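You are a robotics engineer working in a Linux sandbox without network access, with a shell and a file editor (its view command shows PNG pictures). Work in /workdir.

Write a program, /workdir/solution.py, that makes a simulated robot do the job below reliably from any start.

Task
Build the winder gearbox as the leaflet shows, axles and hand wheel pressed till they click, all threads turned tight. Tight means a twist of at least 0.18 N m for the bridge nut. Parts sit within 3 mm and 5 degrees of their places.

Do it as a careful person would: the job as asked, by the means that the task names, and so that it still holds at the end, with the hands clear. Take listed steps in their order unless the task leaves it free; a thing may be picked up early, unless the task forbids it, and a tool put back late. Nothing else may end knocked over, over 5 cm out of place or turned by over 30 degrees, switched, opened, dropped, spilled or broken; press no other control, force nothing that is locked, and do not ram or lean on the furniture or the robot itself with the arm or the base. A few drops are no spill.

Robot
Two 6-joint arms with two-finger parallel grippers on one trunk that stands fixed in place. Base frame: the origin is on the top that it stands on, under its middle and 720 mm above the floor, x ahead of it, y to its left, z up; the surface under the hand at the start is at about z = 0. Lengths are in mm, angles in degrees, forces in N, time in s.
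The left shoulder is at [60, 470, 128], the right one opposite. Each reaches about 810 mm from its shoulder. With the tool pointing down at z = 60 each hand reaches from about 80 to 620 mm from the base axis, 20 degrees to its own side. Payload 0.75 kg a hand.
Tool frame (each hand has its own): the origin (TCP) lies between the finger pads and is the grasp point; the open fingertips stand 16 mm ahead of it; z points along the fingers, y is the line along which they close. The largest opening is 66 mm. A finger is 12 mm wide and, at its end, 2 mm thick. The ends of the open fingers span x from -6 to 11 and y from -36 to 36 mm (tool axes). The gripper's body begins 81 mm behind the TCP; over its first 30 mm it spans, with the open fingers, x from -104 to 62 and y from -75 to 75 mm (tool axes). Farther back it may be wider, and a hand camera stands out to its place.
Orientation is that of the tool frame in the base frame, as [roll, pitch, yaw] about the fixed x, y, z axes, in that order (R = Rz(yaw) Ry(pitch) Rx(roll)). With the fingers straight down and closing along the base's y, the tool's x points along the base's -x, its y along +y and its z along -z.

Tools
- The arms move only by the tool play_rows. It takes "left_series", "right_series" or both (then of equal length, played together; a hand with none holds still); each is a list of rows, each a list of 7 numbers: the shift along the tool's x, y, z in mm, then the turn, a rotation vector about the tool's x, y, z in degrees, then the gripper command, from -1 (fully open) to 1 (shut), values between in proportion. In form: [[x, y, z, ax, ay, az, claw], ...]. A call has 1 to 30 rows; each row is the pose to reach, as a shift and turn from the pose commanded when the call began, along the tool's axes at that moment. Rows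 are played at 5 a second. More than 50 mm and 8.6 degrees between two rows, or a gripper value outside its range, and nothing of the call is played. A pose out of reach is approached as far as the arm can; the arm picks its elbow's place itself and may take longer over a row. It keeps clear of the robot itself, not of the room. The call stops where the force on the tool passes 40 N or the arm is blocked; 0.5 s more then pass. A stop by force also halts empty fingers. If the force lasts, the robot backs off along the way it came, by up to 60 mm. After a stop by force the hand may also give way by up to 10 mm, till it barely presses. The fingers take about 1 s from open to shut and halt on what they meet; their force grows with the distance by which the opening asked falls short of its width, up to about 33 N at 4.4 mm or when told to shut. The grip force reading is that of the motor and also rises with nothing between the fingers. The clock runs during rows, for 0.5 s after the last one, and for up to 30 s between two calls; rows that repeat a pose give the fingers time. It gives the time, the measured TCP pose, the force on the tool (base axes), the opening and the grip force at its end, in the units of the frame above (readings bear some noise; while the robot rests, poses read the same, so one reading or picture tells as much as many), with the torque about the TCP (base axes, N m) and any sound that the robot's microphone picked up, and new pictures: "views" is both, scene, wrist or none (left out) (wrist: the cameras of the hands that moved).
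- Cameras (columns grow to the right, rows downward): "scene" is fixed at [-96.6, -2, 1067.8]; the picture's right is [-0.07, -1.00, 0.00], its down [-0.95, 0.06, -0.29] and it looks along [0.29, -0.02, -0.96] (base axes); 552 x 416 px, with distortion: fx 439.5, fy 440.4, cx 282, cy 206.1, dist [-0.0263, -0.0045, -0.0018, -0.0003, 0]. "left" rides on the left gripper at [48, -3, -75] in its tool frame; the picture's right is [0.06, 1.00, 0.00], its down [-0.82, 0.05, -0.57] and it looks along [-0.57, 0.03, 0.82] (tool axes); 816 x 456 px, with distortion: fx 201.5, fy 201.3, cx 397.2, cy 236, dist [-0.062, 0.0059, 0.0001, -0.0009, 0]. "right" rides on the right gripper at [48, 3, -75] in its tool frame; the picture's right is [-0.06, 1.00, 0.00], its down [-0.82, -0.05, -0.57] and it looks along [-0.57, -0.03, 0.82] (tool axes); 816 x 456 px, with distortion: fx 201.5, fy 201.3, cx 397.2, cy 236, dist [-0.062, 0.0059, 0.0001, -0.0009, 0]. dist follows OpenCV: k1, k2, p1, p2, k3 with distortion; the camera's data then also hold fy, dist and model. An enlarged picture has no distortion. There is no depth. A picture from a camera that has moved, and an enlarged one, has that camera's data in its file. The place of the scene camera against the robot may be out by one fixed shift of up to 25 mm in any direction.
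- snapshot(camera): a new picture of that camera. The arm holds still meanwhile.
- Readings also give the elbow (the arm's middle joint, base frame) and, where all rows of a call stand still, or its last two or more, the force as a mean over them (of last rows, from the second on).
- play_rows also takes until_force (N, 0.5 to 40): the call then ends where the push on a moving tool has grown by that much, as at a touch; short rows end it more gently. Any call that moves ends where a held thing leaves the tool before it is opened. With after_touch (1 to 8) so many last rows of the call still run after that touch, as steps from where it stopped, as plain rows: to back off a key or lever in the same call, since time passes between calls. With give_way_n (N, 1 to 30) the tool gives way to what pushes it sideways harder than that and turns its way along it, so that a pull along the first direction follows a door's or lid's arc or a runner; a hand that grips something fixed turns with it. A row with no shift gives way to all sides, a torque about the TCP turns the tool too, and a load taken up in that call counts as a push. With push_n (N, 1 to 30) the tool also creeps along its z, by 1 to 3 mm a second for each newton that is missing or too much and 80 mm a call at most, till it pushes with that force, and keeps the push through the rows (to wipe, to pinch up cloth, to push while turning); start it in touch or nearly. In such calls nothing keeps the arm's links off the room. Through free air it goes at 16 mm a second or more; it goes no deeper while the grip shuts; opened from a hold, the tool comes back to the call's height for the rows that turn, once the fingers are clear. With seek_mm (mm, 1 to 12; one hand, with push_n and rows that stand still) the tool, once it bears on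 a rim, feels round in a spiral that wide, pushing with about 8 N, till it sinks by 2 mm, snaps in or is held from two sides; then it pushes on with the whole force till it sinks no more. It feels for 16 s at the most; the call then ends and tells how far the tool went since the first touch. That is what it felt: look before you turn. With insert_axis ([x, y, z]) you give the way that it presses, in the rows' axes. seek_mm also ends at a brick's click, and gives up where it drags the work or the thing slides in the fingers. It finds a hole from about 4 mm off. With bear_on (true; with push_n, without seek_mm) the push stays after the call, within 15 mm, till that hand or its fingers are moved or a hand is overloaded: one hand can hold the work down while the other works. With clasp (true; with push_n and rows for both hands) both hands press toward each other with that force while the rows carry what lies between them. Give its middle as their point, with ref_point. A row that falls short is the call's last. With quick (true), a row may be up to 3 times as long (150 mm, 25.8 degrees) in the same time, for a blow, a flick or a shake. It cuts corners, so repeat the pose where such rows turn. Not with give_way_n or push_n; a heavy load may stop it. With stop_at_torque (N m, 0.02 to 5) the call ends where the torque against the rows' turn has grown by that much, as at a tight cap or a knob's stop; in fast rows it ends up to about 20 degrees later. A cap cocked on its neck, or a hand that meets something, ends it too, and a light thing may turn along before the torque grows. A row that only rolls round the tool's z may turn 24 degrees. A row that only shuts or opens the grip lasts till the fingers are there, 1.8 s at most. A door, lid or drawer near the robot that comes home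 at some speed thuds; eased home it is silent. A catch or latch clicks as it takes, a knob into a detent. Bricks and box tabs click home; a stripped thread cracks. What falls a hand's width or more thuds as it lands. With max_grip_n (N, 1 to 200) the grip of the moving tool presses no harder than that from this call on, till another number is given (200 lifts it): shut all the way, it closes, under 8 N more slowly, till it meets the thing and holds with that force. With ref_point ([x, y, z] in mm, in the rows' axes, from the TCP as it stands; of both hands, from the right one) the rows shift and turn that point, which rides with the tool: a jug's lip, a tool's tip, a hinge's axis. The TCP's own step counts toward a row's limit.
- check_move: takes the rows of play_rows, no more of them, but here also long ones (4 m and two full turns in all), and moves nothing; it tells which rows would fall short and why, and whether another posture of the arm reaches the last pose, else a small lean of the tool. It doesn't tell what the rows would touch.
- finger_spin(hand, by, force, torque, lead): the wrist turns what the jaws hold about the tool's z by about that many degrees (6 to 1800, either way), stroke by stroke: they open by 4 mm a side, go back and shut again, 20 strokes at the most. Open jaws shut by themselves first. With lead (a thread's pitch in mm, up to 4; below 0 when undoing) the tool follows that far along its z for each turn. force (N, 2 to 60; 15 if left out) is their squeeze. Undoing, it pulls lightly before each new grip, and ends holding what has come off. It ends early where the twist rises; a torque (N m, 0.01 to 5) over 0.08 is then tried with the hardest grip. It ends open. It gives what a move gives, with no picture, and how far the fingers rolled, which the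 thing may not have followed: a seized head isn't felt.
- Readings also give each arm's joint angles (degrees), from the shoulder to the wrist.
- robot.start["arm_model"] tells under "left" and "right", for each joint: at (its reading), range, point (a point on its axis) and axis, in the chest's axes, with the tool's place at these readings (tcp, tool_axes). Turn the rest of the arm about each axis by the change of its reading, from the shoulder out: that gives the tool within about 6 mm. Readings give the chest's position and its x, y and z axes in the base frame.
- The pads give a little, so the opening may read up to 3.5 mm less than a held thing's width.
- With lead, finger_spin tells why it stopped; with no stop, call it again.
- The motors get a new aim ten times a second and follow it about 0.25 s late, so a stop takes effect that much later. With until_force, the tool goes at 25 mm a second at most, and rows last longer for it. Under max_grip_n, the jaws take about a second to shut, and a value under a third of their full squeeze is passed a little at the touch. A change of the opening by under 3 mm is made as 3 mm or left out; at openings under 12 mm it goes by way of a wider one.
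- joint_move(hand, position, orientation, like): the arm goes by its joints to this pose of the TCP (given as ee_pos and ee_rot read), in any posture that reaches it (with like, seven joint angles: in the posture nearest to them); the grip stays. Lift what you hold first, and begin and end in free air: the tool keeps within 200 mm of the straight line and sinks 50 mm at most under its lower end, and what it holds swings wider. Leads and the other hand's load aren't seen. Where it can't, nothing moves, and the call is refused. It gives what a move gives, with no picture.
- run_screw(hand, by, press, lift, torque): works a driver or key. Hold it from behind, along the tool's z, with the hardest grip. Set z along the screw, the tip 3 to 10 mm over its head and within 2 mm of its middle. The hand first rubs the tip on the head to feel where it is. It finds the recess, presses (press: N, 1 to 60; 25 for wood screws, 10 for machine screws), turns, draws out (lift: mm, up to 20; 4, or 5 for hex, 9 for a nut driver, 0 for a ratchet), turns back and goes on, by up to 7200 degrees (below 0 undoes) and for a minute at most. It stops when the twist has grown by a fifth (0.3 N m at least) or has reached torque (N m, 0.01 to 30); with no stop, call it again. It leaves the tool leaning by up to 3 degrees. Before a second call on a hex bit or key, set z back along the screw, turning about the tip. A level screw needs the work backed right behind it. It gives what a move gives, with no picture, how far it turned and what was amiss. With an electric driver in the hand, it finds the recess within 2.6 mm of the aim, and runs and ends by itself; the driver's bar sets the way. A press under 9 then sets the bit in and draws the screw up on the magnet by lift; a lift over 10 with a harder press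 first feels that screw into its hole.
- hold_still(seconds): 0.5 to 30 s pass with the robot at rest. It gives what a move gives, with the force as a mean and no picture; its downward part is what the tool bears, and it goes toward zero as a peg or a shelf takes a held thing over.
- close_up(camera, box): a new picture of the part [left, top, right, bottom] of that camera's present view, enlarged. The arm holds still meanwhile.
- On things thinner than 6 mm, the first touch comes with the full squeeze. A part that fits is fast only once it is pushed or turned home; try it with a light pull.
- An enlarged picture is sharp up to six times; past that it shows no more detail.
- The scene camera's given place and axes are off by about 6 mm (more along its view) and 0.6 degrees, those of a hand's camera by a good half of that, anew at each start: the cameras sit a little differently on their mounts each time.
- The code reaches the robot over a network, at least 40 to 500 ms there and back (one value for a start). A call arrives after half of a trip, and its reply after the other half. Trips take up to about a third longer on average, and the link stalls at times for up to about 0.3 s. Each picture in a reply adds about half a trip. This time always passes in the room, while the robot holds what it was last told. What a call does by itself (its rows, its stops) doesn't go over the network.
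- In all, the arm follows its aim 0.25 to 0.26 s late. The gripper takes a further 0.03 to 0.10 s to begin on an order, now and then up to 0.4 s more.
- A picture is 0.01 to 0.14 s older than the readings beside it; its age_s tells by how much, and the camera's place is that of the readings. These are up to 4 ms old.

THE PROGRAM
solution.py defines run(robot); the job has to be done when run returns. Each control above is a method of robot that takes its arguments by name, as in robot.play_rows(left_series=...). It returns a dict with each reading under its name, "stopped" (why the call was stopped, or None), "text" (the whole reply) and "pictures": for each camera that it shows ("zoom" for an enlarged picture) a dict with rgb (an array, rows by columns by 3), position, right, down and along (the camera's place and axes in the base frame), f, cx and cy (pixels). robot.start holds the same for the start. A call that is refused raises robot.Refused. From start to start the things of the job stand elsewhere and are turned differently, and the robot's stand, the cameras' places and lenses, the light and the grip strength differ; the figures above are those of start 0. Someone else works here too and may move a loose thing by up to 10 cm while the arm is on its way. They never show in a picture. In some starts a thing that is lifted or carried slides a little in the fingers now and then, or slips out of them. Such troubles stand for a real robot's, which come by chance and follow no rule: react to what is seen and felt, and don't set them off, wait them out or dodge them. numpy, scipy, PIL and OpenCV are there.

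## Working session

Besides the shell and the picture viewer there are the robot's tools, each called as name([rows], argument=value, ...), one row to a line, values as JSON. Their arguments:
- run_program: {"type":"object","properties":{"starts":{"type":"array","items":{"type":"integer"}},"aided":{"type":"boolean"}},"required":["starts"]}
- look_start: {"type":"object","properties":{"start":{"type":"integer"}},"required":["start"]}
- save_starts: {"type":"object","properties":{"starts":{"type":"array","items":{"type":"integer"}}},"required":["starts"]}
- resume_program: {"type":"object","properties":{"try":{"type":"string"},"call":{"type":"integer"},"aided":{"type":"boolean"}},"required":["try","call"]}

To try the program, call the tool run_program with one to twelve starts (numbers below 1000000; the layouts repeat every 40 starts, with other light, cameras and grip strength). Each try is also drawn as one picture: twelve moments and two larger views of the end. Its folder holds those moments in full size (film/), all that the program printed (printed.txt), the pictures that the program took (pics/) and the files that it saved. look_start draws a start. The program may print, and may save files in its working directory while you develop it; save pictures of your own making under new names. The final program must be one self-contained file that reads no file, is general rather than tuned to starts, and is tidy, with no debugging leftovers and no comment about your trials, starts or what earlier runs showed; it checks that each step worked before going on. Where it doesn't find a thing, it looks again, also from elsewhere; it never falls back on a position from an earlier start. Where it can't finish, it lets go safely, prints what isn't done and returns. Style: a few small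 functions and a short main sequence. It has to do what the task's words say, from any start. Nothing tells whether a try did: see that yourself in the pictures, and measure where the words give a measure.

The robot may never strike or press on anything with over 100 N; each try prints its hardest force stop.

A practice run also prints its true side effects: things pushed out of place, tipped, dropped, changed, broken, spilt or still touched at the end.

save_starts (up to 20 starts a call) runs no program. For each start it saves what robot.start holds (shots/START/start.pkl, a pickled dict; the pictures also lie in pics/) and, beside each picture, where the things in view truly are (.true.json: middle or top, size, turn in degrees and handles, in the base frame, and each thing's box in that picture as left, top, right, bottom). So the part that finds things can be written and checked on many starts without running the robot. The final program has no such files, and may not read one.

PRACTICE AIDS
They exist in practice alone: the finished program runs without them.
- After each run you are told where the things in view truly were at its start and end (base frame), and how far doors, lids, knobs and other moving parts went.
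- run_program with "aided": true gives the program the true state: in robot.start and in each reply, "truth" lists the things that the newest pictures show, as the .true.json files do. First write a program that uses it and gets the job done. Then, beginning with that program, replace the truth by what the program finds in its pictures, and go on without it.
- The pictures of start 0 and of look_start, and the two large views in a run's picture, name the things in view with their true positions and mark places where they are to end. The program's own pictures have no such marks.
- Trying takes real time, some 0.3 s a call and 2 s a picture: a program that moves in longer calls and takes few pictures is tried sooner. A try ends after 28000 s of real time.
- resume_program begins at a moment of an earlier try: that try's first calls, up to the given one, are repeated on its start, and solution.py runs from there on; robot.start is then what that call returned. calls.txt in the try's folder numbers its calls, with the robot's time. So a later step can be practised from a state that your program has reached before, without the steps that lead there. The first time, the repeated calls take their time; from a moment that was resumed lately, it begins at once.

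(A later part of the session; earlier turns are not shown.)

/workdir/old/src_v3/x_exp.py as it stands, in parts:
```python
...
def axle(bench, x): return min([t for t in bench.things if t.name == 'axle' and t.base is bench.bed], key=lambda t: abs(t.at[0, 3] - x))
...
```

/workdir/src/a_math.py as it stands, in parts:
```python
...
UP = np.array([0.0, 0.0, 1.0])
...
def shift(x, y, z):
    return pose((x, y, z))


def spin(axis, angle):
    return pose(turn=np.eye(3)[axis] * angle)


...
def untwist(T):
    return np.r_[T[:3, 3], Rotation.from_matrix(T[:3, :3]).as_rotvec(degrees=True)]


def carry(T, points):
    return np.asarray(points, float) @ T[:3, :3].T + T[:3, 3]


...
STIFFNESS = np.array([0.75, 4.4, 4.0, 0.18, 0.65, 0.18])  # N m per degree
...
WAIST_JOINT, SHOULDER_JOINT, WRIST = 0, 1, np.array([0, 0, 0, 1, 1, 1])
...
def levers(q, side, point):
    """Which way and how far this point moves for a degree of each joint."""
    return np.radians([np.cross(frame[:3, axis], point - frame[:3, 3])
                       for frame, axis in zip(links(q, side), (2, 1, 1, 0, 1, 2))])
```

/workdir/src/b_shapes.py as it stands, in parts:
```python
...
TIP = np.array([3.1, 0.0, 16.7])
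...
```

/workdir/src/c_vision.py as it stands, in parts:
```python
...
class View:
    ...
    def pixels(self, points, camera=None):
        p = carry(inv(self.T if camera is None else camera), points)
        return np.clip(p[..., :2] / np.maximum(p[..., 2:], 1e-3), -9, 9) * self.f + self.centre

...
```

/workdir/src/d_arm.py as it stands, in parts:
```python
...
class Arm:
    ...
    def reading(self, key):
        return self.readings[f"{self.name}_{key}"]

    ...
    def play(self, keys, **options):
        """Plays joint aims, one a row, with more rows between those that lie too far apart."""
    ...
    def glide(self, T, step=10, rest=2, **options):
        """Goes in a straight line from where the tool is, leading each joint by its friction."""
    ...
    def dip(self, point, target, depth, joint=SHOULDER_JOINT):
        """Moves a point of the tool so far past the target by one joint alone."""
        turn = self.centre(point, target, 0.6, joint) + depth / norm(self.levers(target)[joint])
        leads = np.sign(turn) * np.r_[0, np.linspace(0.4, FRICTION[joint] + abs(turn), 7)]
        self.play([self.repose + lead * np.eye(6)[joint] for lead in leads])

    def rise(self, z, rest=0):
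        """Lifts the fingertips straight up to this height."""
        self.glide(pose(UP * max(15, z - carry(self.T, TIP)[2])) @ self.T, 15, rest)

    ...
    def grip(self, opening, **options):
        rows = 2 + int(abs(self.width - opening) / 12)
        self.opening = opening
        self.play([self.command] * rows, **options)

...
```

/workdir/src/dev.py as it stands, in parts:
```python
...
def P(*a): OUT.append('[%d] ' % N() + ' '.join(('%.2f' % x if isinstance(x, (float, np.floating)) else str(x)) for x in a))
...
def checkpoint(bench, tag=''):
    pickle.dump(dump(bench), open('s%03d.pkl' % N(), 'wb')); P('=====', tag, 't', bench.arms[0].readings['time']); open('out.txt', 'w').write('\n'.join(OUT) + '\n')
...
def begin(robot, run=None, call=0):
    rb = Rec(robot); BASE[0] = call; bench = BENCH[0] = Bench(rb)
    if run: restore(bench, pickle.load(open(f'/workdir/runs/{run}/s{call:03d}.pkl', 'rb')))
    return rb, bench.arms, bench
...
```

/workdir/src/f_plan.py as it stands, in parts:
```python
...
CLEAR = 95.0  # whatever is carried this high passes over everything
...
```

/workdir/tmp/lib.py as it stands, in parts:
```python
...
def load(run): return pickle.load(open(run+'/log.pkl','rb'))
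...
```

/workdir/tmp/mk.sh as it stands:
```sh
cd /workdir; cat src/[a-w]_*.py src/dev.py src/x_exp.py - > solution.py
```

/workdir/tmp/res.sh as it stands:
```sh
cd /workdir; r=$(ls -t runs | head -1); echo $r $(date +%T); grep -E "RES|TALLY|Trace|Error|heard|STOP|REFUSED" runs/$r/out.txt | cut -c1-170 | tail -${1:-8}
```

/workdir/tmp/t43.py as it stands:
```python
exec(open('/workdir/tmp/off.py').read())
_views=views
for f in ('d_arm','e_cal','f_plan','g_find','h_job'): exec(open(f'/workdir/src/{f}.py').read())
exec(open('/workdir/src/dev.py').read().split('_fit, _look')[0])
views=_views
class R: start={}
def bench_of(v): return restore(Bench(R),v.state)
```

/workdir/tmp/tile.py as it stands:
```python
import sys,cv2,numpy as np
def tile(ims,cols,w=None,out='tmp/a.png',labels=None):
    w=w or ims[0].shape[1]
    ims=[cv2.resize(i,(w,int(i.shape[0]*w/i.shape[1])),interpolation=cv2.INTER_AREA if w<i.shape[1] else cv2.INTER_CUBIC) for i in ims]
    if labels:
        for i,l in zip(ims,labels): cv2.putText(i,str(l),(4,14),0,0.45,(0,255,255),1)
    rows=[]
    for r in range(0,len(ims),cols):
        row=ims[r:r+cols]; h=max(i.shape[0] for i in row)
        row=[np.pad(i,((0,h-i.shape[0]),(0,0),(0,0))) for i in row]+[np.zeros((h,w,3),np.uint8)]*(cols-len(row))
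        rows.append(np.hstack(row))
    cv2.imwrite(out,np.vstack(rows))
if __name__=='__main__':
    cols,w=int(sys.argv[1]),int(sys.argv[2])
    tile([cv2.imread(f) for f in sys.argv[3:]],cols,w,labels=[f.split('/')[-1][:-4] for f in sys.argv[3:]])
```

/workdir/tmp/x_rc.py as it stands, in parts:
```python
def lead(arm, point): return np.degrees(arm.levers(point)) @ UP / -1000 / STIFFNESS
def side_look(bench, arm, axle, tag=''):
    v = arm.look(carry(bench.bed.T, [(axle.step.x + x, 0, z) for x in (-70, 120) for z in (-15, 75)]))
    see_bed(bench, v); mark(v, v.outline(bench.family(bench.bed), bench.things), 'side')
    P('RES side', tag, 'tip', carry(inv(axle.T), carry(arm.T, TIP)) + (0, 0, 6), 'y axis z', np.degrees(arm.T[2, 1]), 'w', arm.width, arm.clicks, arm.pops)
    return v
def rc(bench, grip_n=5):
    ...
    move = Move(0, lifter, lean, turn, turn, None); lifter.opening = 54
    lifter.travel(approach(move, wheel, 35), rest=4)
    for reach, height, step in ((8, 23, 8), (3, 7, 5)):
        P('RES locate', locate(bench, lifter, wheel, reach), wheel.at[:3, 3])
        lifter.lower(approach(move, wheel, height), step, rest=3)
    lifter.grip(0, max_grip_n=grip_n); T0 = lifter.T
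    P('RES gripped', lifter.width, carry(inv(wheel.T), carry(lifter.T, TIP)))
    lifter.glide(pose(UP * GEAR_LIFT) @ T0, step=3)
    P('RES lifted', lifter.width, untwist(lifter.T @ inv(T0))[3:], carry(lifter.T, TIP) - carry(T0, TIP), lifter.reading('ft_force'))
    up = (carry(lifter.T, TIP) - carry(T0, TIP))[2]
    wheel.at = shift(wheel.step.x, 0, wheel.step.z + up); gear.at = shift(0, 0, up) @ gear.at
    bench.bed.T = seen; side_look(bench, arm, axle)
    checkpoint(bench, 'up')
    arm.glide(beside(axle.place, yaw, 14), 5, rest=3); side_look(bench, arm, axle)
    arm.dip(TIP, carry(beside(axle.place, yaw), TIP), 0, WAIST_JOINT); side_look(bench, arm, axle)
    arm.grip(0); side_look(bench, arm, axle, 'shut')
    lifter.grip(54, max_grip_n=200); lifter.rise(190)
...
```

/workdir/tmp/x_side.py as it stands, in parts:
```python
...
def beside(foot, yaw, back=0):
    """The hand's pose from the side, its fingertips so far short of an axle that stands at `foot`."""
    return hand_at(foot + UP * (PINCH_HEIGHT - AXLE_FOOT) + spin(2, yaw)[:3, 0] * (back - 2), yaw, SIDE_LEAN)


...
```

resume_program(try="075_start11", call=826)

```text
start 11: the program ran to its end; ended at 2039 s after 41 calls; force stops 0; side effects: none; picture: runs/077_start11/film.png
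truly, at the start (base frame, mm): gearbox bed middle [259.0, 16.0, 39.0], turned -95.0 degrees; short spacer middle [131.0, 115.0, 4.0], turned 46.0 degrees; medium spacer middle [124.0, 254.0, 9.0], turned -97.0 degrees; long spacer middle [166.0, 318.0, 13.0], turned -7.0 degrees; input gear middle [272.0, -182.0, 34.0], turned 105.0 degrees; double gear middle [193.0, -171.0, 9.0], turned -115.0 degrees; double gear middle [292.0, -497.0, 9.0], turned 39.0 degrees; double gear middle [98.0, -216.0, 9.0], turned -129.0 degrees; output gear middle [368.0, -351.0, 10.0], turned -104.0 degrees; pillar middle [224.0, 257.0, 24.0], turned -29.0 degrees; pillar middle [176.0, 257.0, 24.0], turned 68.0 degrees; gearbox bridge middle [355.0, -43.0, 15.0], turned -97.0 degrees; gear axle middle [348.0, 328.0, 38.0], turned -71.0 degrees; gear axle middle [360.0, 292.0, 38.0], turned -71.0 degrees; gear axle middle [373.0, 256.0, 38.0], turned -71.0 degrees; gear axle middle [385.0, 220.0, 38.0], turned -71.0 degrees
truly, at the end (base frame, mm): gearbox bed middle [259.0, 14.0, 39.0], turned -95.0 degrees; short spacer middle [259.0, 14.0, 20.0], turned 44.0 degrees; medium spacer middle [256.0, -22.0, 25.0], turned -112.0 degrees; input gear middle [270.0, 86.0, 53.0], turned 129.0 degrees; double gear middle [262.0, 50.0, 25.0], turned -125.0 degrees; double gear middle [256.0, -22.0, 42.0], turned 96.0 degrees; double gear middle [259.0, 14.0, 33.0], turned -112.0 degrees; output gear middle [253.0, -59.0, 53.0], turned -132.0 degrees; pillar middle [268.0, 128.0, 40.0], turned 61.0 degrees; gearbox bridge middle [259.0, 15.0, 67.0], turned -95.0 degrees; gear axle middle [256.0, -22.0, 38.0], turned -78.0 degrees; gear axle middle [259.0, 14.0, 38.0], turned 26.0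 degrees; gear axle middle [262.0, 50.0, 38.0], turned 18.0 degrees; gear axle middle [272.0, 86.0, 47.0], turned -17.0 degrees; bridge nut middle [249.0, -101.0, 77.0], turned -28.0 degrees; bridge nut middle [268.0, 129.0, 77.0], turned -171.0 degrees
```

```bash
cd /workdir; sh tmp/res.sh 50; python3 tmp/tile.py 2 800 $(ls runs/077_start11/m*side.jpg | tail -8)
```

```text
077_start11 00:57:34
[827] RES 3.89 left -195.15 300 30
[831] RES side  tip [ 0.57 33.05 66.43] y axis z 0.38 w 12.90 4 3
[833] RES side  tip [ 2.41 33.68 30.64] y axis z 0.17 w 12.90 4 3
[836] RES locate True [-73.37   1.14  74.69]
[838] RES locate True [-73.52   1.27  74.67]
[840] RES gripped 41.50 [-1.32  0.86  4.52]
[841] RES lifted 41.50 [-0.27 -0.06 -0.39] [ 1.71 -0.74 34.26] [-0.3, -1.5, -6.7]
[842] RES side  tip [ 3.07 34.2  28.67] y axis z 0.52 w 12.90 4 3
[844] RES side  tip [-1.7  12.32 26.78] y axis z -0.30 w 12.90 4 3
[854] RES side  tip [-0.7  -2.52 27.47] y axis z -0.34 w 12.90 4 3
[856] RES side shut tip [-0.66 -3.02 27.51] y axis z -0.30 w 4.40 4 3
[859] RES side let go tip [-0.28 -3.49 27.44] y axis z -0.26 w 4.40 4 3
[860] RES 3 [ 0.16 -0.3   0.04 -0.28 -0.57  0.07] [-0.19 -3.46 27.38] [-0.6, 1.5, 2.3] [-0.11, -0.35, 0.02]
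[861] RES 6 [ 0.33 -0.66  0.01 -0.97 -1.19  0.1 ] [ 0.37 -3.36 27.2 ] [1.0, -1.4, 7.0] [-0.1, -0.48, -0.04]
[862] RES 9 [ 0.28 -0.72 -0.51 -2.41 -1.16  0.24] [ 0.77 -3.08 27.33] [3.4, -1.6, 12.8] [-0.13, -0.32, -0.18]
[863] RES 12 [ 0.29 -0.87 -0.74 -3.4  -1.66  0.36] [ 0.55 -2.11 26.35] [5.7, -3.7, 14.5] [-0.14, -0.62, -0.17]
[864] RES 15 [ 0.13 -0.88 -0.9  -4.88 -2.13  0.47] [ 1.43  0.39 23.33] [6.0, -7.1, 18.0] [-0.03, -0.63, -0.25]
[865] RES 18 [ 0.08 -0.86 -0.97 -5.61 -2.4   0.36] [ 2.    1.53 21.57] [5.4, -6.7, 21.8] [-0.18, -0.49, -0.35]
[866] RES 21 [ 0.13 -1.02 -1.04 -6.12 -2.61  0.28] [ 2.27  1.83 21.54] [7.1, -7.1, 23.1] [-0.14, -0.85, -0.3]
[867] STOP stopped in row 1 (left hand): the held thing left the tool; the commanded pose is now the measured one
[867] Traceback (most recent call last):
```

View /workdir/tmp/a.png

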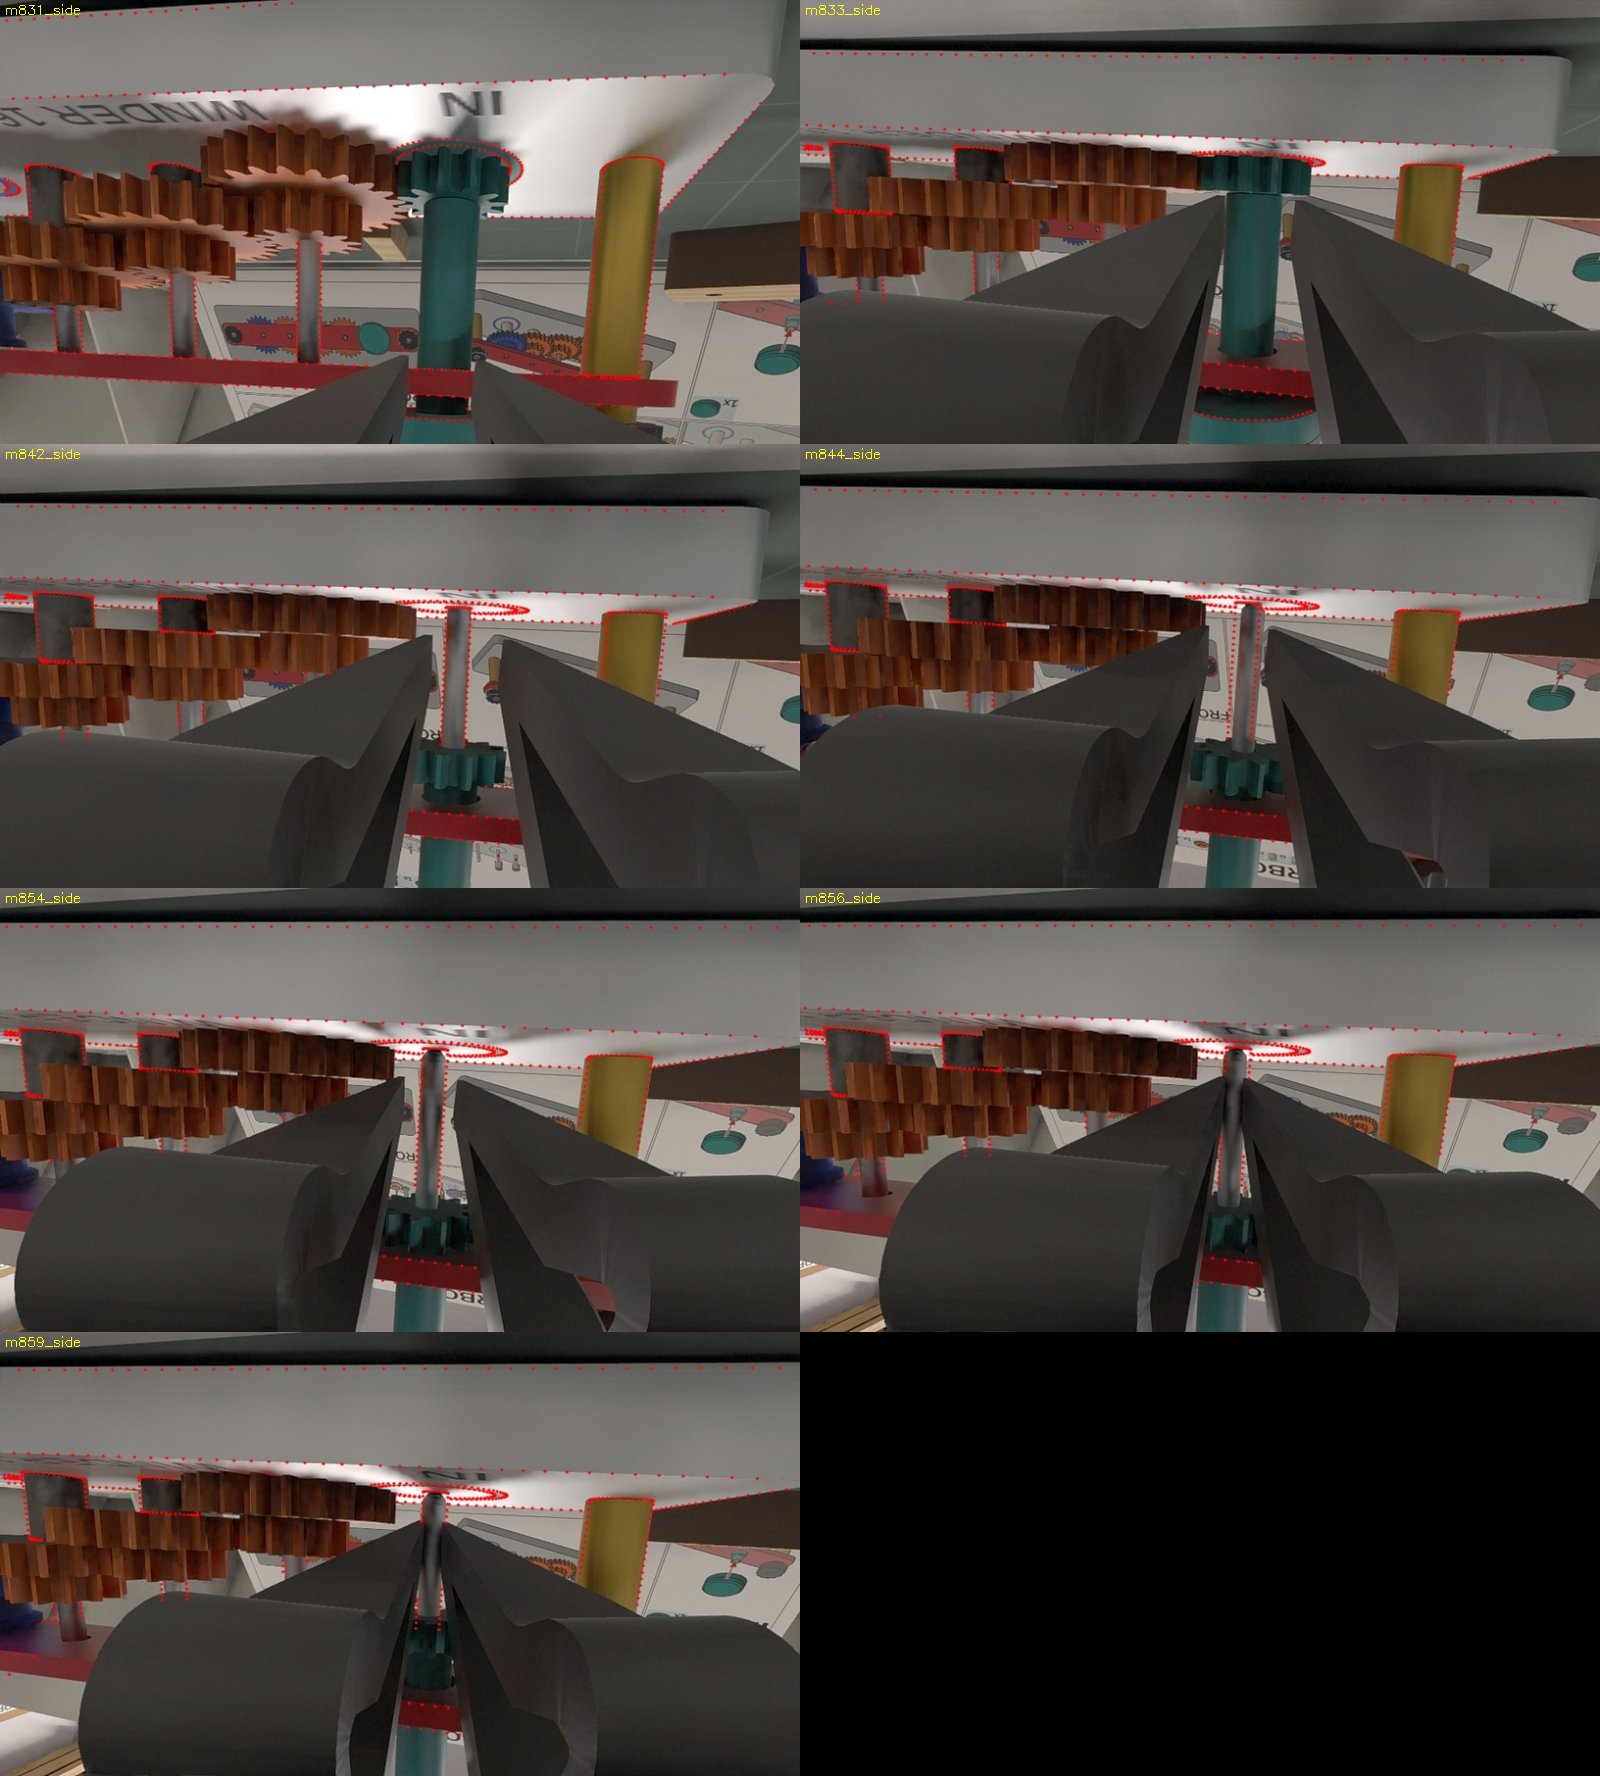

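```bash
cd /workdir; cat > tmp/t98.py <<'EOF'
import pickle, sys, numpy as np
L = pickle.load(open(f'/workdir/runs/{sys.argv[1]}/log.pkl', 'rb')); base = int(sys.argv[2])
for i, (n, k, r) in enumerate(L):
    if int(sys.argv[3]) <= i + base <= int(sys.argv[4]) and 'left_ee_pos' in r:
        s = sys.argv[5]; print(i + base, n, [x for x in k if 'series' in x], r['time'], r[s + '_ee_pos'], r[s + '_ee_rot'], r[s + '_ft_force'], r[s + '_gripper_width'], r[s + '_joint angles'], [l[:90] for l in r['text'].split('\n') if not l.startswith(('left', 'right', 'chest', 'time', 'stops so'))])
EOF
python3 tmp/t98.py 077_start11 826 839 857 right; python3 - <<'EOF'
import cv2, glob, numpy as np
exec(open('/workdir/tmp/t43.py').read())
vs = {v.n: v for v in views('077_start11')}
ims = []
for n in (842, 844, 854):
    v = vs[n]; b = bench_of(v); u = v.pixels(carry(b.bed.T, (-72.7, 0, 30))[None])[0].astype(int)
    im = cv2.imread(v.file)[max(0, u[1] - 110):u[1] + 170, u[0] - 100:u[0] + 100]; ims.append(cv2.resize(im[::-1, ::-1], (500, 700), interpolation=cv2.INTER_CUBIC))
cv2.imwrite('/workdir/tmp/a.png', np.hstack(ims))
EOF
```

```text
839 play_rows ['right_series'] 1984.7 [268.6, 79.8, 101.0] [179.8, 31.1, -58.1] [3.2, 4.0, 3.7] 54.6 [60.3, 39.4, 0.0, 60.1, 29.5, 67.6, -70.0] []
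840 play_rows ['right_series'] 1987.9 [268.0, 79.4, 100.0] [179.6, 31.1, -58.3] [-1.6, -3.3, 2.4] 41.5 [60.3, 39.5, 0.0, 60.3, 29.6, 67.5, -70.0] []
841 play_rows ['right_series'] 1992.0 [269.4, 78.3, 134.2] [179.5, 30.8, -58.6] [-0.3, -1.5, -6.7] 41.5 [60.3, 38.3, 0.0, 55.6, 28.3, 72.6, -66.7] []
843 play_rows ['left_series'] 1996.7 [269.1, 79.1, 136.3] [179.7, 31.0, -58.5] [-0.1, 1.7, -5.1] 41.5 [60.3, 38.2, 0.0, 55.5, 28.3, 72.7, -66.7] []
845 play_rows ['left_series'] 2000.4 [269.2, 79.2, 137.5] [179.9, 31.0, -58.4] [2.4, 2.7, -3.7] 41.5 [60.3, 38.1, 0.0, 55.4, 28.3, 72.7, -66.6] []
846 play_rows ['left_series'] 2001.8 [269.2, 79.3, 138.0] [180.0, 31.1, -58.4] [1.7, 2.3, -3.6] 41.5 [60.3, 38.1, 0.0, 55.3, 28.3, 72.7, -66.6] []
847 play_rows ['left_series'] 2003.2 [269.3, 79.4, 138.5] [-180.0, 31.1, -58.3] [1.3, 3.2, -3.2] 41.5 [60.3, 38.1, 0.0, 55.3, 28.3, 72.7, -66.6] []
848 play_rows ['left_series'] 2004.8 [269.3, 79.4, 138.9] [-179.9, 31.1, -58.3] [1.6, 3.1, -3.5] 41.5 [60.3, 38.1, 0.0, 55.3, 28.3, 72.7, -66.6] []
849 play_rows ['left_series'] 2006.2 [269.2, 79.3, 139.4] [-179.9, 31.1, -58.3] [1.9, 3.1, -3.5] 41.5 [60.3, 38.0, 0.0, 55.3, 28.3, 72.7, -66.6] []
850 play_rows ['left_series'] 2007.5 [269.2, 79.2, 139.6] [-179.9, 31.1, -58.3] [2.1, 3.0, -4.6] 41.5 [60.3, 38.0, 0.0, 55.3, 28.2, 72.7, -66.6] []
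851 play_rows ['left_series'] 2008.9 [269.2, 79.2, 139.6] [-179.8, 31.0, -58.2] [1.7, 2.8, -3.9] 41.5 [60.3, 38.0, 0.0, 55.3, 28.2, 72.7, -66.6] []
852 play_rows ['left_series'] 2010.3 [269.2, 79.1, 139.6] [-179.8, 31.0, -58.2] [1.0, 2.8, -3.9] 41.5 [60.3, 38.0, 0.0, 55.3, 28.1, 72.7, -66.6] []
853 play_rows ['left_series'] 2013.0 [269.1, 79.1, 139.7] [-179.8, 31.0, -58.2] [2.9, 6.2, -2.0] 41.5 [60.3, 38.0, 0.0, 55.3, 28.1, 72.7, -66.6] []
855 play_rows ['left_series'] 2017.0 [269.1, 78.9, 139.7] [-179.8, 31.0, -58.2] [3.0, 4.3, -2.0] 41.5 [60.3, 37.9, 0.0, 55.3, 28.2, 72.7, -66.6] []
857 play_rows ['right_series'] 2021.3 [268.8, 79.3, 140.5] [180.0, 31.2, -58.3] [-3.0, -4.7, -4.7] 53.6 [60.3, 37.9, 0.0, 55.3, 28.4, 72.8, -66.6] []
```

View /workdir/tmp/a.png

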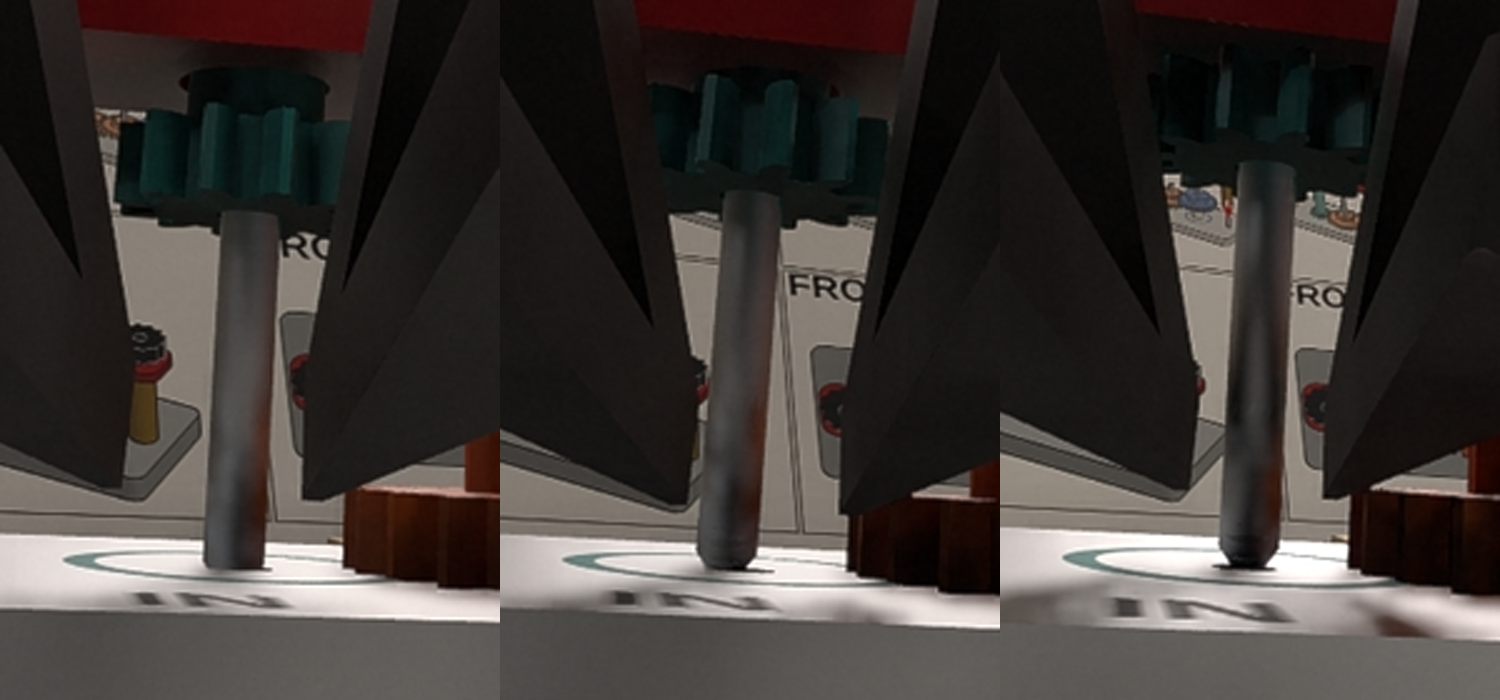

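```bash
cd /workdir; python3 - <<'EOF'
s = open('tmp/x_rc.py').read()
i = s.index("    P('RES lifted'")
s = s[:i] + '''    lifter.play([lifter.repose])
    P('RES lifted', lifter.width, untwist(lifter.T @ inv(T0))[3:], carry(lifter.T, TIP) - carry(T0, TIP), lifter.reading('ft_force'))
    up = (carry(lifter.T, TIP) - carry(T0, TIP))[2]
    wheel.at = shift(wheel.step.x, 0, wheel.step.z + up); gear.at = shift(0, 0, up) @ gear.at
    bench.bed.T = seen; side_look(bench, arm, axle)
    arm.glide(beside(axle.place, yaw, 14), 5, rest=3); side_look(bench, arm, axle)
    arm.dip(TIP, carry(beside(axle.place, yaw), TIP), 0, WAIST_JOINT); arm.play([arm.repose]); side_look(bench, arm, axle)
    lifter.grip(54, max_grip_n=200); lifter.rise(190)
    side_look(bench, arm, axle, 'let go')
    checkpoint(bench, 'under')
    arm.snapped = False; out = spin(2, yaw)[:3, 0]
    where = lambda: (carry(arm.T, TIP) - axle.place) @ spin(2, yaw)[:3, :3] + (0, 0, 6)
    for n in range(3):
        if n: arm.dip(TIP, carry(beside(axle.place, yaw), TIP), 0, WAIST_JOINT); arm.play([arm.repose])
        arm.grip(0); side_look(bench, arm, axle, 'shut')
        base, q0, z0 = arm.repose, arm.q, where()[2]
        for s in (0, 1.2, 2.4, 0, -1.2, -2.4, 0):
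            arm.play([base + leadv(arm, carry(arm.T, TIP), -2 * UP + s * out)] * 3)
            P('RES sweep', s, arm.q - q0, where())
        side_look(bench, arm, axle, 'swept')
        for F in (3, 6, 9, 12, 15, 18, 21, 24):
            if arm.snapped or where()[2] < z0 - 4: break
            arm.play([base + lead(arm, carry(arm.T, TIP)) * F] * 3)
            P('RES', F, arm.q - q0, where(), arm.reading('ft_force'), arm.reading('moment'))
        side_look(bench, arm, axle, 'pushed')
        arm.play([arm.repose] * 3); P('RES eased', arm.clicks, arm.pops)
        arm.grip(13); side_look(bench, arm, axle, 'open')
        if arm.snapped: break
    arm.glide(beside(axle.place, yaw, 35), 4); side_look(bench, arm, axle, 'out')
def leadv(arm, point, f): return np.degrees(arm.levers(point)) @ f / 1000 / STIFFNESS
'''
open('tmp/x_rc.py', 'w').write(s)
EOF
cat > tmp/rc.sh <<'EOF0'
cd /workdir; (cat tmp/x_side.py tmp/x_rc.py; cat <<EOF
@guarded
def run(robot):
    rb, arms, bench = begin(robot, '$1', $2)
    for arm in arms:
        if carry(arm.T, TIP)[2] < CLEAR + 50: arm.rise(CLEAR + 60)
    rc(bench, $3)
EOF
) | sh tmp/mk.sh
EOF0
cat > tmp/crop.py <<'EOF'
import sys
exec(open('/workdir/tmp/t43.py').read())
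ims = []
for v in views(sys.argv[1]):
    if v.who in ('side_look', 'see_side', 'pinch_home') and (len(sys.argv) < 3 or int(sys.argv[2]) <= v.n <= int(sys.argv[3])):
        b = bench_of(v); u = v.pixels(carry(b.bed.T, (-72.7, 0, 36))[None])[0].astype(int)
        im = cv2.getRectSubPix(cv2.imread(v.file), (240, 300), (float(u[0]), float(u[1])))
        im = cv2.resize((255 * (im[::-1, ::-1] / 255) ** 0.7).astype(np.uint8), (300, 375), interpolation=cv2.INTER_CUBIC); cv2.putText(im, str(v.n), (5, 20), 0, 0.7, (0, 255, 255), 2); ims.append(im)
while len(ims) % 5: ims.append(0 * ims[0])
cv2.imwrite('/workdir/tmp/a.png', np.vstack([np.hstack(ims[i:i + 5]) for i in range(0, len(ims), 5)]))
EOF
sh tmp/rc.sh 075_start11 826 3
```

```text
(no output)
```

resume_program(try="075_start11", call=826)

```text
start 11: the program ran to its end; ended at 2138 s after 97 calls; force stops 0; side effects: none; picture: runs/078_start11/film.png
truly, at the start (base frame, mm): gearbox bed middle [259.0, 16.0, 39.0], turned -95.0 degrees; short spacer middle [131.0, 115.0, 4.0], turned 46.0 degrees; medium spacer middle [124.0, 254.0, 9.0], turned -97.0 degrees; long spacer middle [166.0, 318.0, 13.0], turned -7.0 degrees; input gear middle [272.0, -182.0, 34.0], turned 105.0 degrees; double gear middle [193.0, -171.0, 9.0], turned -115.0 degrees; double gear middle [292.0, -497.0, 9.0], turned 39.0 degrees; double gear middle [98.0, -216.0, 9.0], turned -129.0 degrees; output gear middle [368.0, -351.0, 10.0], turned -104.0 degrees; pillar middle [224.0, 257.0, 24.0], turned -29.0 degrees; pillar middle [176.0, 257.0, 24.0], turned 68.0 degrees; gearbox bridge middle [355.0, -43.0, 15.0], turned -97.0 degrees; gear axle middle [348.0, 328.0, 38.0], turned -71.0 degrees; gear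 axle middle [360.0, 292.0, 38.0], turned -71.0 degrees; gear axle middle [373.0, 256.0, 38.0], turned -71.0 degrees; gear axle middle [385.0, 220.0, 38.0], turned -71.0 degrees
truly, at the end (base frame, mm): gearbox bed middle [260.0, 13.0, 39.0], turned -95.0 degrees; short spacer middle [260.0, 13.0, 20.0], turned 35.0 degrees; medium spacer middle [256.0, -23.0, 25.0], turned -113.0 degrees; input gear middle [267.0, 86.0, 50.0], turned 147.0 degrees; double gear middle [264.0, 49.0, 25.0], turned -95.0 degrees; double gear middle [257.0, -23.0, 42.0], turned 99.0 degrees; double gear middle [260.0, 13.0, 33.0], turned -127.0 degrees; output gear middle [253.0, -59.0, 53.0], turned -133.0 degrees; pillar middle [270.0, 127.0, 40.0], turned 60.0 degrees; gearbox bridge middle [260.0, 14.0, 67.0], turned -95.0 degrees; gear axle middle [260.0, 13.0, 38.0], turned 25.0 degrees; gear axle middle [264.0, 49.0, 38.0], turned 10.0 degrees; bridge nut middle [250.0, -102.0, 77.0], turned -28.0 degrees; bridge nut middle [270.0, 128.0, 77.0], turned -172.0 degrees; hand wheel middle [267.0, 86.0, 83.0], turned -103.0 degrees; bridge rest middle [355.0, -43.0, 6.0], turned -97.0 degrees
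```

```bash
cd /workdir; sh tmp/res.sh 70; python3 tmp/crop.py 078_start11 840 999
```

```text
078_start11 01:12:42
[827] RES 3.89 left -195.15 300 30
[831] RES side  tip [ 0.63 32.94 66.03] y axis z 0.20 w 12.90 4 3
[833] RES side  tip [ 2.59 33.39 29.88] y axis z 0.32 w 12.90 4 3
[836] RES locate True [-73.19   0.99  74.13]
[838] RES locate True [-73.15   1.    74.06]
[840] RES gripped 41.70 [-0.98  0.19  3.76]
[842] RES lifted 41.70 [-0.15 -0.08  0.16] [ 0.98 -0.12 34.94] [2.6, 3.9, 0.4]
[843] RES side  tip [ 3.34 34.35 27.55] y axis z 0.56 w 12.90 4 3
[845] RES side  tip [-3.19 11.26 26.7 ] y axis z -0.10 w 12.90 4 3
[853] RES side  tip [-8.23  5.6  26.79] y axis z -0.45 w 12.90 4 3
[856] RES side let go tip [-8.59  5.96 26.77] y axis z -0.45 w 12.60 4 3
[858] RES side shut tip [-9.47  5.75 26.81] y axis z -0.45 w 0.00 4 3
[859] RES sweep 0 [-0.   -0.04 -0.08 -0.71 -0.73  0.17] [ 6.53 10.03 24.23]
[860] RES sweep 1.20 [-0.12 -0.03 -0.04 -0.89 -0.97  0.15] [ 7.76 10.49 23.09]
[861] RES sweep 2.40 [-0.67  0.02 -0.05 -1.39 -0.9   0.15] [11.18 11.86 22.17]
[862] RES sweep 0 [-0.22 -0.01 -0.05 -0.87 -1.1   0.21] [ 8.49 11.35 22.69]
[863] RES sweep -1.20 [ 0.01  0.   -0.12 -0.52 -0.84  0.17] [ 6.41 10.86 24.13]
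[864] RES sweep -2.40 [ 0.03  0.   -0.12 -0.51 -0.85  0.17] [ 6.31 10.84 24.13]
[865] RES sweep 0 [-0.07 -0.01 -0.1  -0.74 -0.84  0.16] [ 7.03 10.61 23.82]
[866] RES side swept tip [-9.75  7.84 23.5 ] y axis z -0.76 w 0.00 4 3
[867] RES 3 [-0.08  0.03 -0.06 -0.99 -0.89  0.02] [ 7.66  9.47 22.5 ] [-0.3, -0.8, 2.0] [0.05, -0.19, -0.08]
[868] RES side pushed tip [-9.09  8.13 22.63] y axis z -0.87 w 0.00 4 3
[869] RES eased 4 3
[870] heard: pop
[871] RES side open tip [-12.25  10.67  22.88] y axis z -1.07 w 12.20 3 4
[876] RES side shut tip [-14.19   8.76  27.07] y axis z -1.09 w 0.00 3 4
[877] RES sweep 0 [ 0.05  0.05 -0.07 -0.36 -0.77 -0.02] [ 8.86 15.45 24.31]
[878] RES sweep 1.20 [-0.31  0.05 -0.04 -1.01 -0.73 -0.05] [11.37 15.39 23.27]
[879] RES sweep 2.40 [-0.73  0.11 -0.09 -1.12 -1.02 -0.01] [14.29 18.04 22.04]
[880] RES sweep 0 [-0.15  0.1  -0.07 -0.8  -1.08 -0.03] [10.79 15.88 22.36]
[881] RES sweep -1.20 [ 0.14  0.1  -0.05 -0.35 -0.86 -0.27] [ 8.49 15.03 23.7 ]
[882] RES sweep -2.40 [ 0.84  0.08 -0.08 -0.33 -0.78  0.31] [ 4.23 11.44 24.21]
[883] RES sweep 0 [ 0.32  0.08 -0.02 -0.31 -0.76 -0.24] [ 7.32 13.83 24.01]
[884] RES side swept tip [-13.22   8.07  24.15] y axis z -1.49 w 0.00 3 4
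[885] RES 3 [ 0.31  0.11 -0.02 -0.91 -1.24 -0.2 ] [ 8.41 13.19 21.7 ] [0.4, 0.4, 2.4] [-0.01, -0.01, -0.1]
[886] RES side pushed tip [-12.69   9.48  21.55] y axis z -1.67 w 0.00 3 4
[887] RES eased 3 4
[889] RES side open tip [-9.29  4.58 21.37] y axis z -1.79 w 12.20 3 4
[901] RES side shut tip [-6.59  7.48 24.75] y axis z -1.22 w 0.00 3 4
[902] RES sweep 0 [ 0.04 -0.03 -0.1  -0.66 -0.75  0.1 ] [ 8.16  7.45 22.28]
[903] RES sweep 1.20 [-0.26  0.01 -0.12 -1.03 -0.76  0.11] [10.13  8.09 21.46]
[904] RES sweep 2.40 [-0.74 -0.04 -0.03 -1.22 -0.75  0.05] [13.18  9.6  21.14]
[905] RES sweep 0 [-0.19  0.03 -0.07 -0.6  -0.87 -0.03] [ 9.71  8.73 21.47]
[906] RES sweep -1.20 [ 0.13  0.05 -0.11 -0.51 -0.93 -0.01] [ 7.83  7.67 21.48]
[907] RES sweep -2.40 [ 0.3  -0.01 -0.11 -0.1  -0.84  0.39] [ 6.36  7.69 22.81]
[908] RES sweep 0 [ 0.23 -0.02 -0.15 -0.74 -0.6   0.25] [ 6.81  6.19 22.69]
[909] RES side swept tip [-6.05  8.22 22.63] y axis z -1.44 w 0.00 3 4
[910] RES 3 [ 0.17 -0.04 -0.07 -1.02 -0.77  0.19] [ 8.72  6.08 21.52] [0.9, -1.6, -0.4] [0.07, -0.18, -0.07]
[911] RES 6 [-0.04 -0.13 -0.15 -1.81 -0.71  0.32] [10.3   5.69 21.28] [0.7, -1.9, 5.6] [0.02, -0.25, -0.07]
[912] RES 9 [-0.02 -0.46 -0.29 -2.76 -1.26  0.23] [11.31  5.81 21.11] [1.5, 1.4, 10.9] [0.0, -0.16, -0.19]
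[913] RES 12 [-0.1  -0.8  -0.34 -3.72 -1.62  0.22] [12.87  5.64 21.15] [0.7, 1.3, 18.6] [0.01, -0.12, -0.3]
[914] RES 15 [-0.12 -1.01 -0.57 -4.62 -1.9   0.35] [13.73  6.   21.3 ] [-0.5, -1.9, 22.3] [0.03, -0.55, -0.09]
[915] RES 18 [-0.18 -1.12 -0.85 -5.72 -1.99  0.32] [14.65  5.7  21.05] [1.1, -0.2, 27.9] [-0.1, -0.46, -0.2]
[916] RES 21 [-0.27 -1.3  -1.05 -6.59 -2.07  0.19] [15.7   5.88 21.41] [1.4, -1.5, 34.8] [-0.09, -0.3, -0.4]
[917] RES 24 [-0.29 -1.32 -1.26 -7.18 -2.02 -0.09] [15.91  5.78 21.49] [0.4, -1.3, 39.4] [-0.05, -0.46, -0.39]
[918] RES side pushed tip [-6.1  19.44 20.98] y axis z -5.43 w 0.00 3 4
[919] RES eased 3 4
[921] RES side open tip [-9.5  18.82 21.94] y axis z -5.67 w 12.90 3 4
[923] RES side out tip [ 3.85 28.05 25.14] y axis z -0.00 w 12.90 3 4
```

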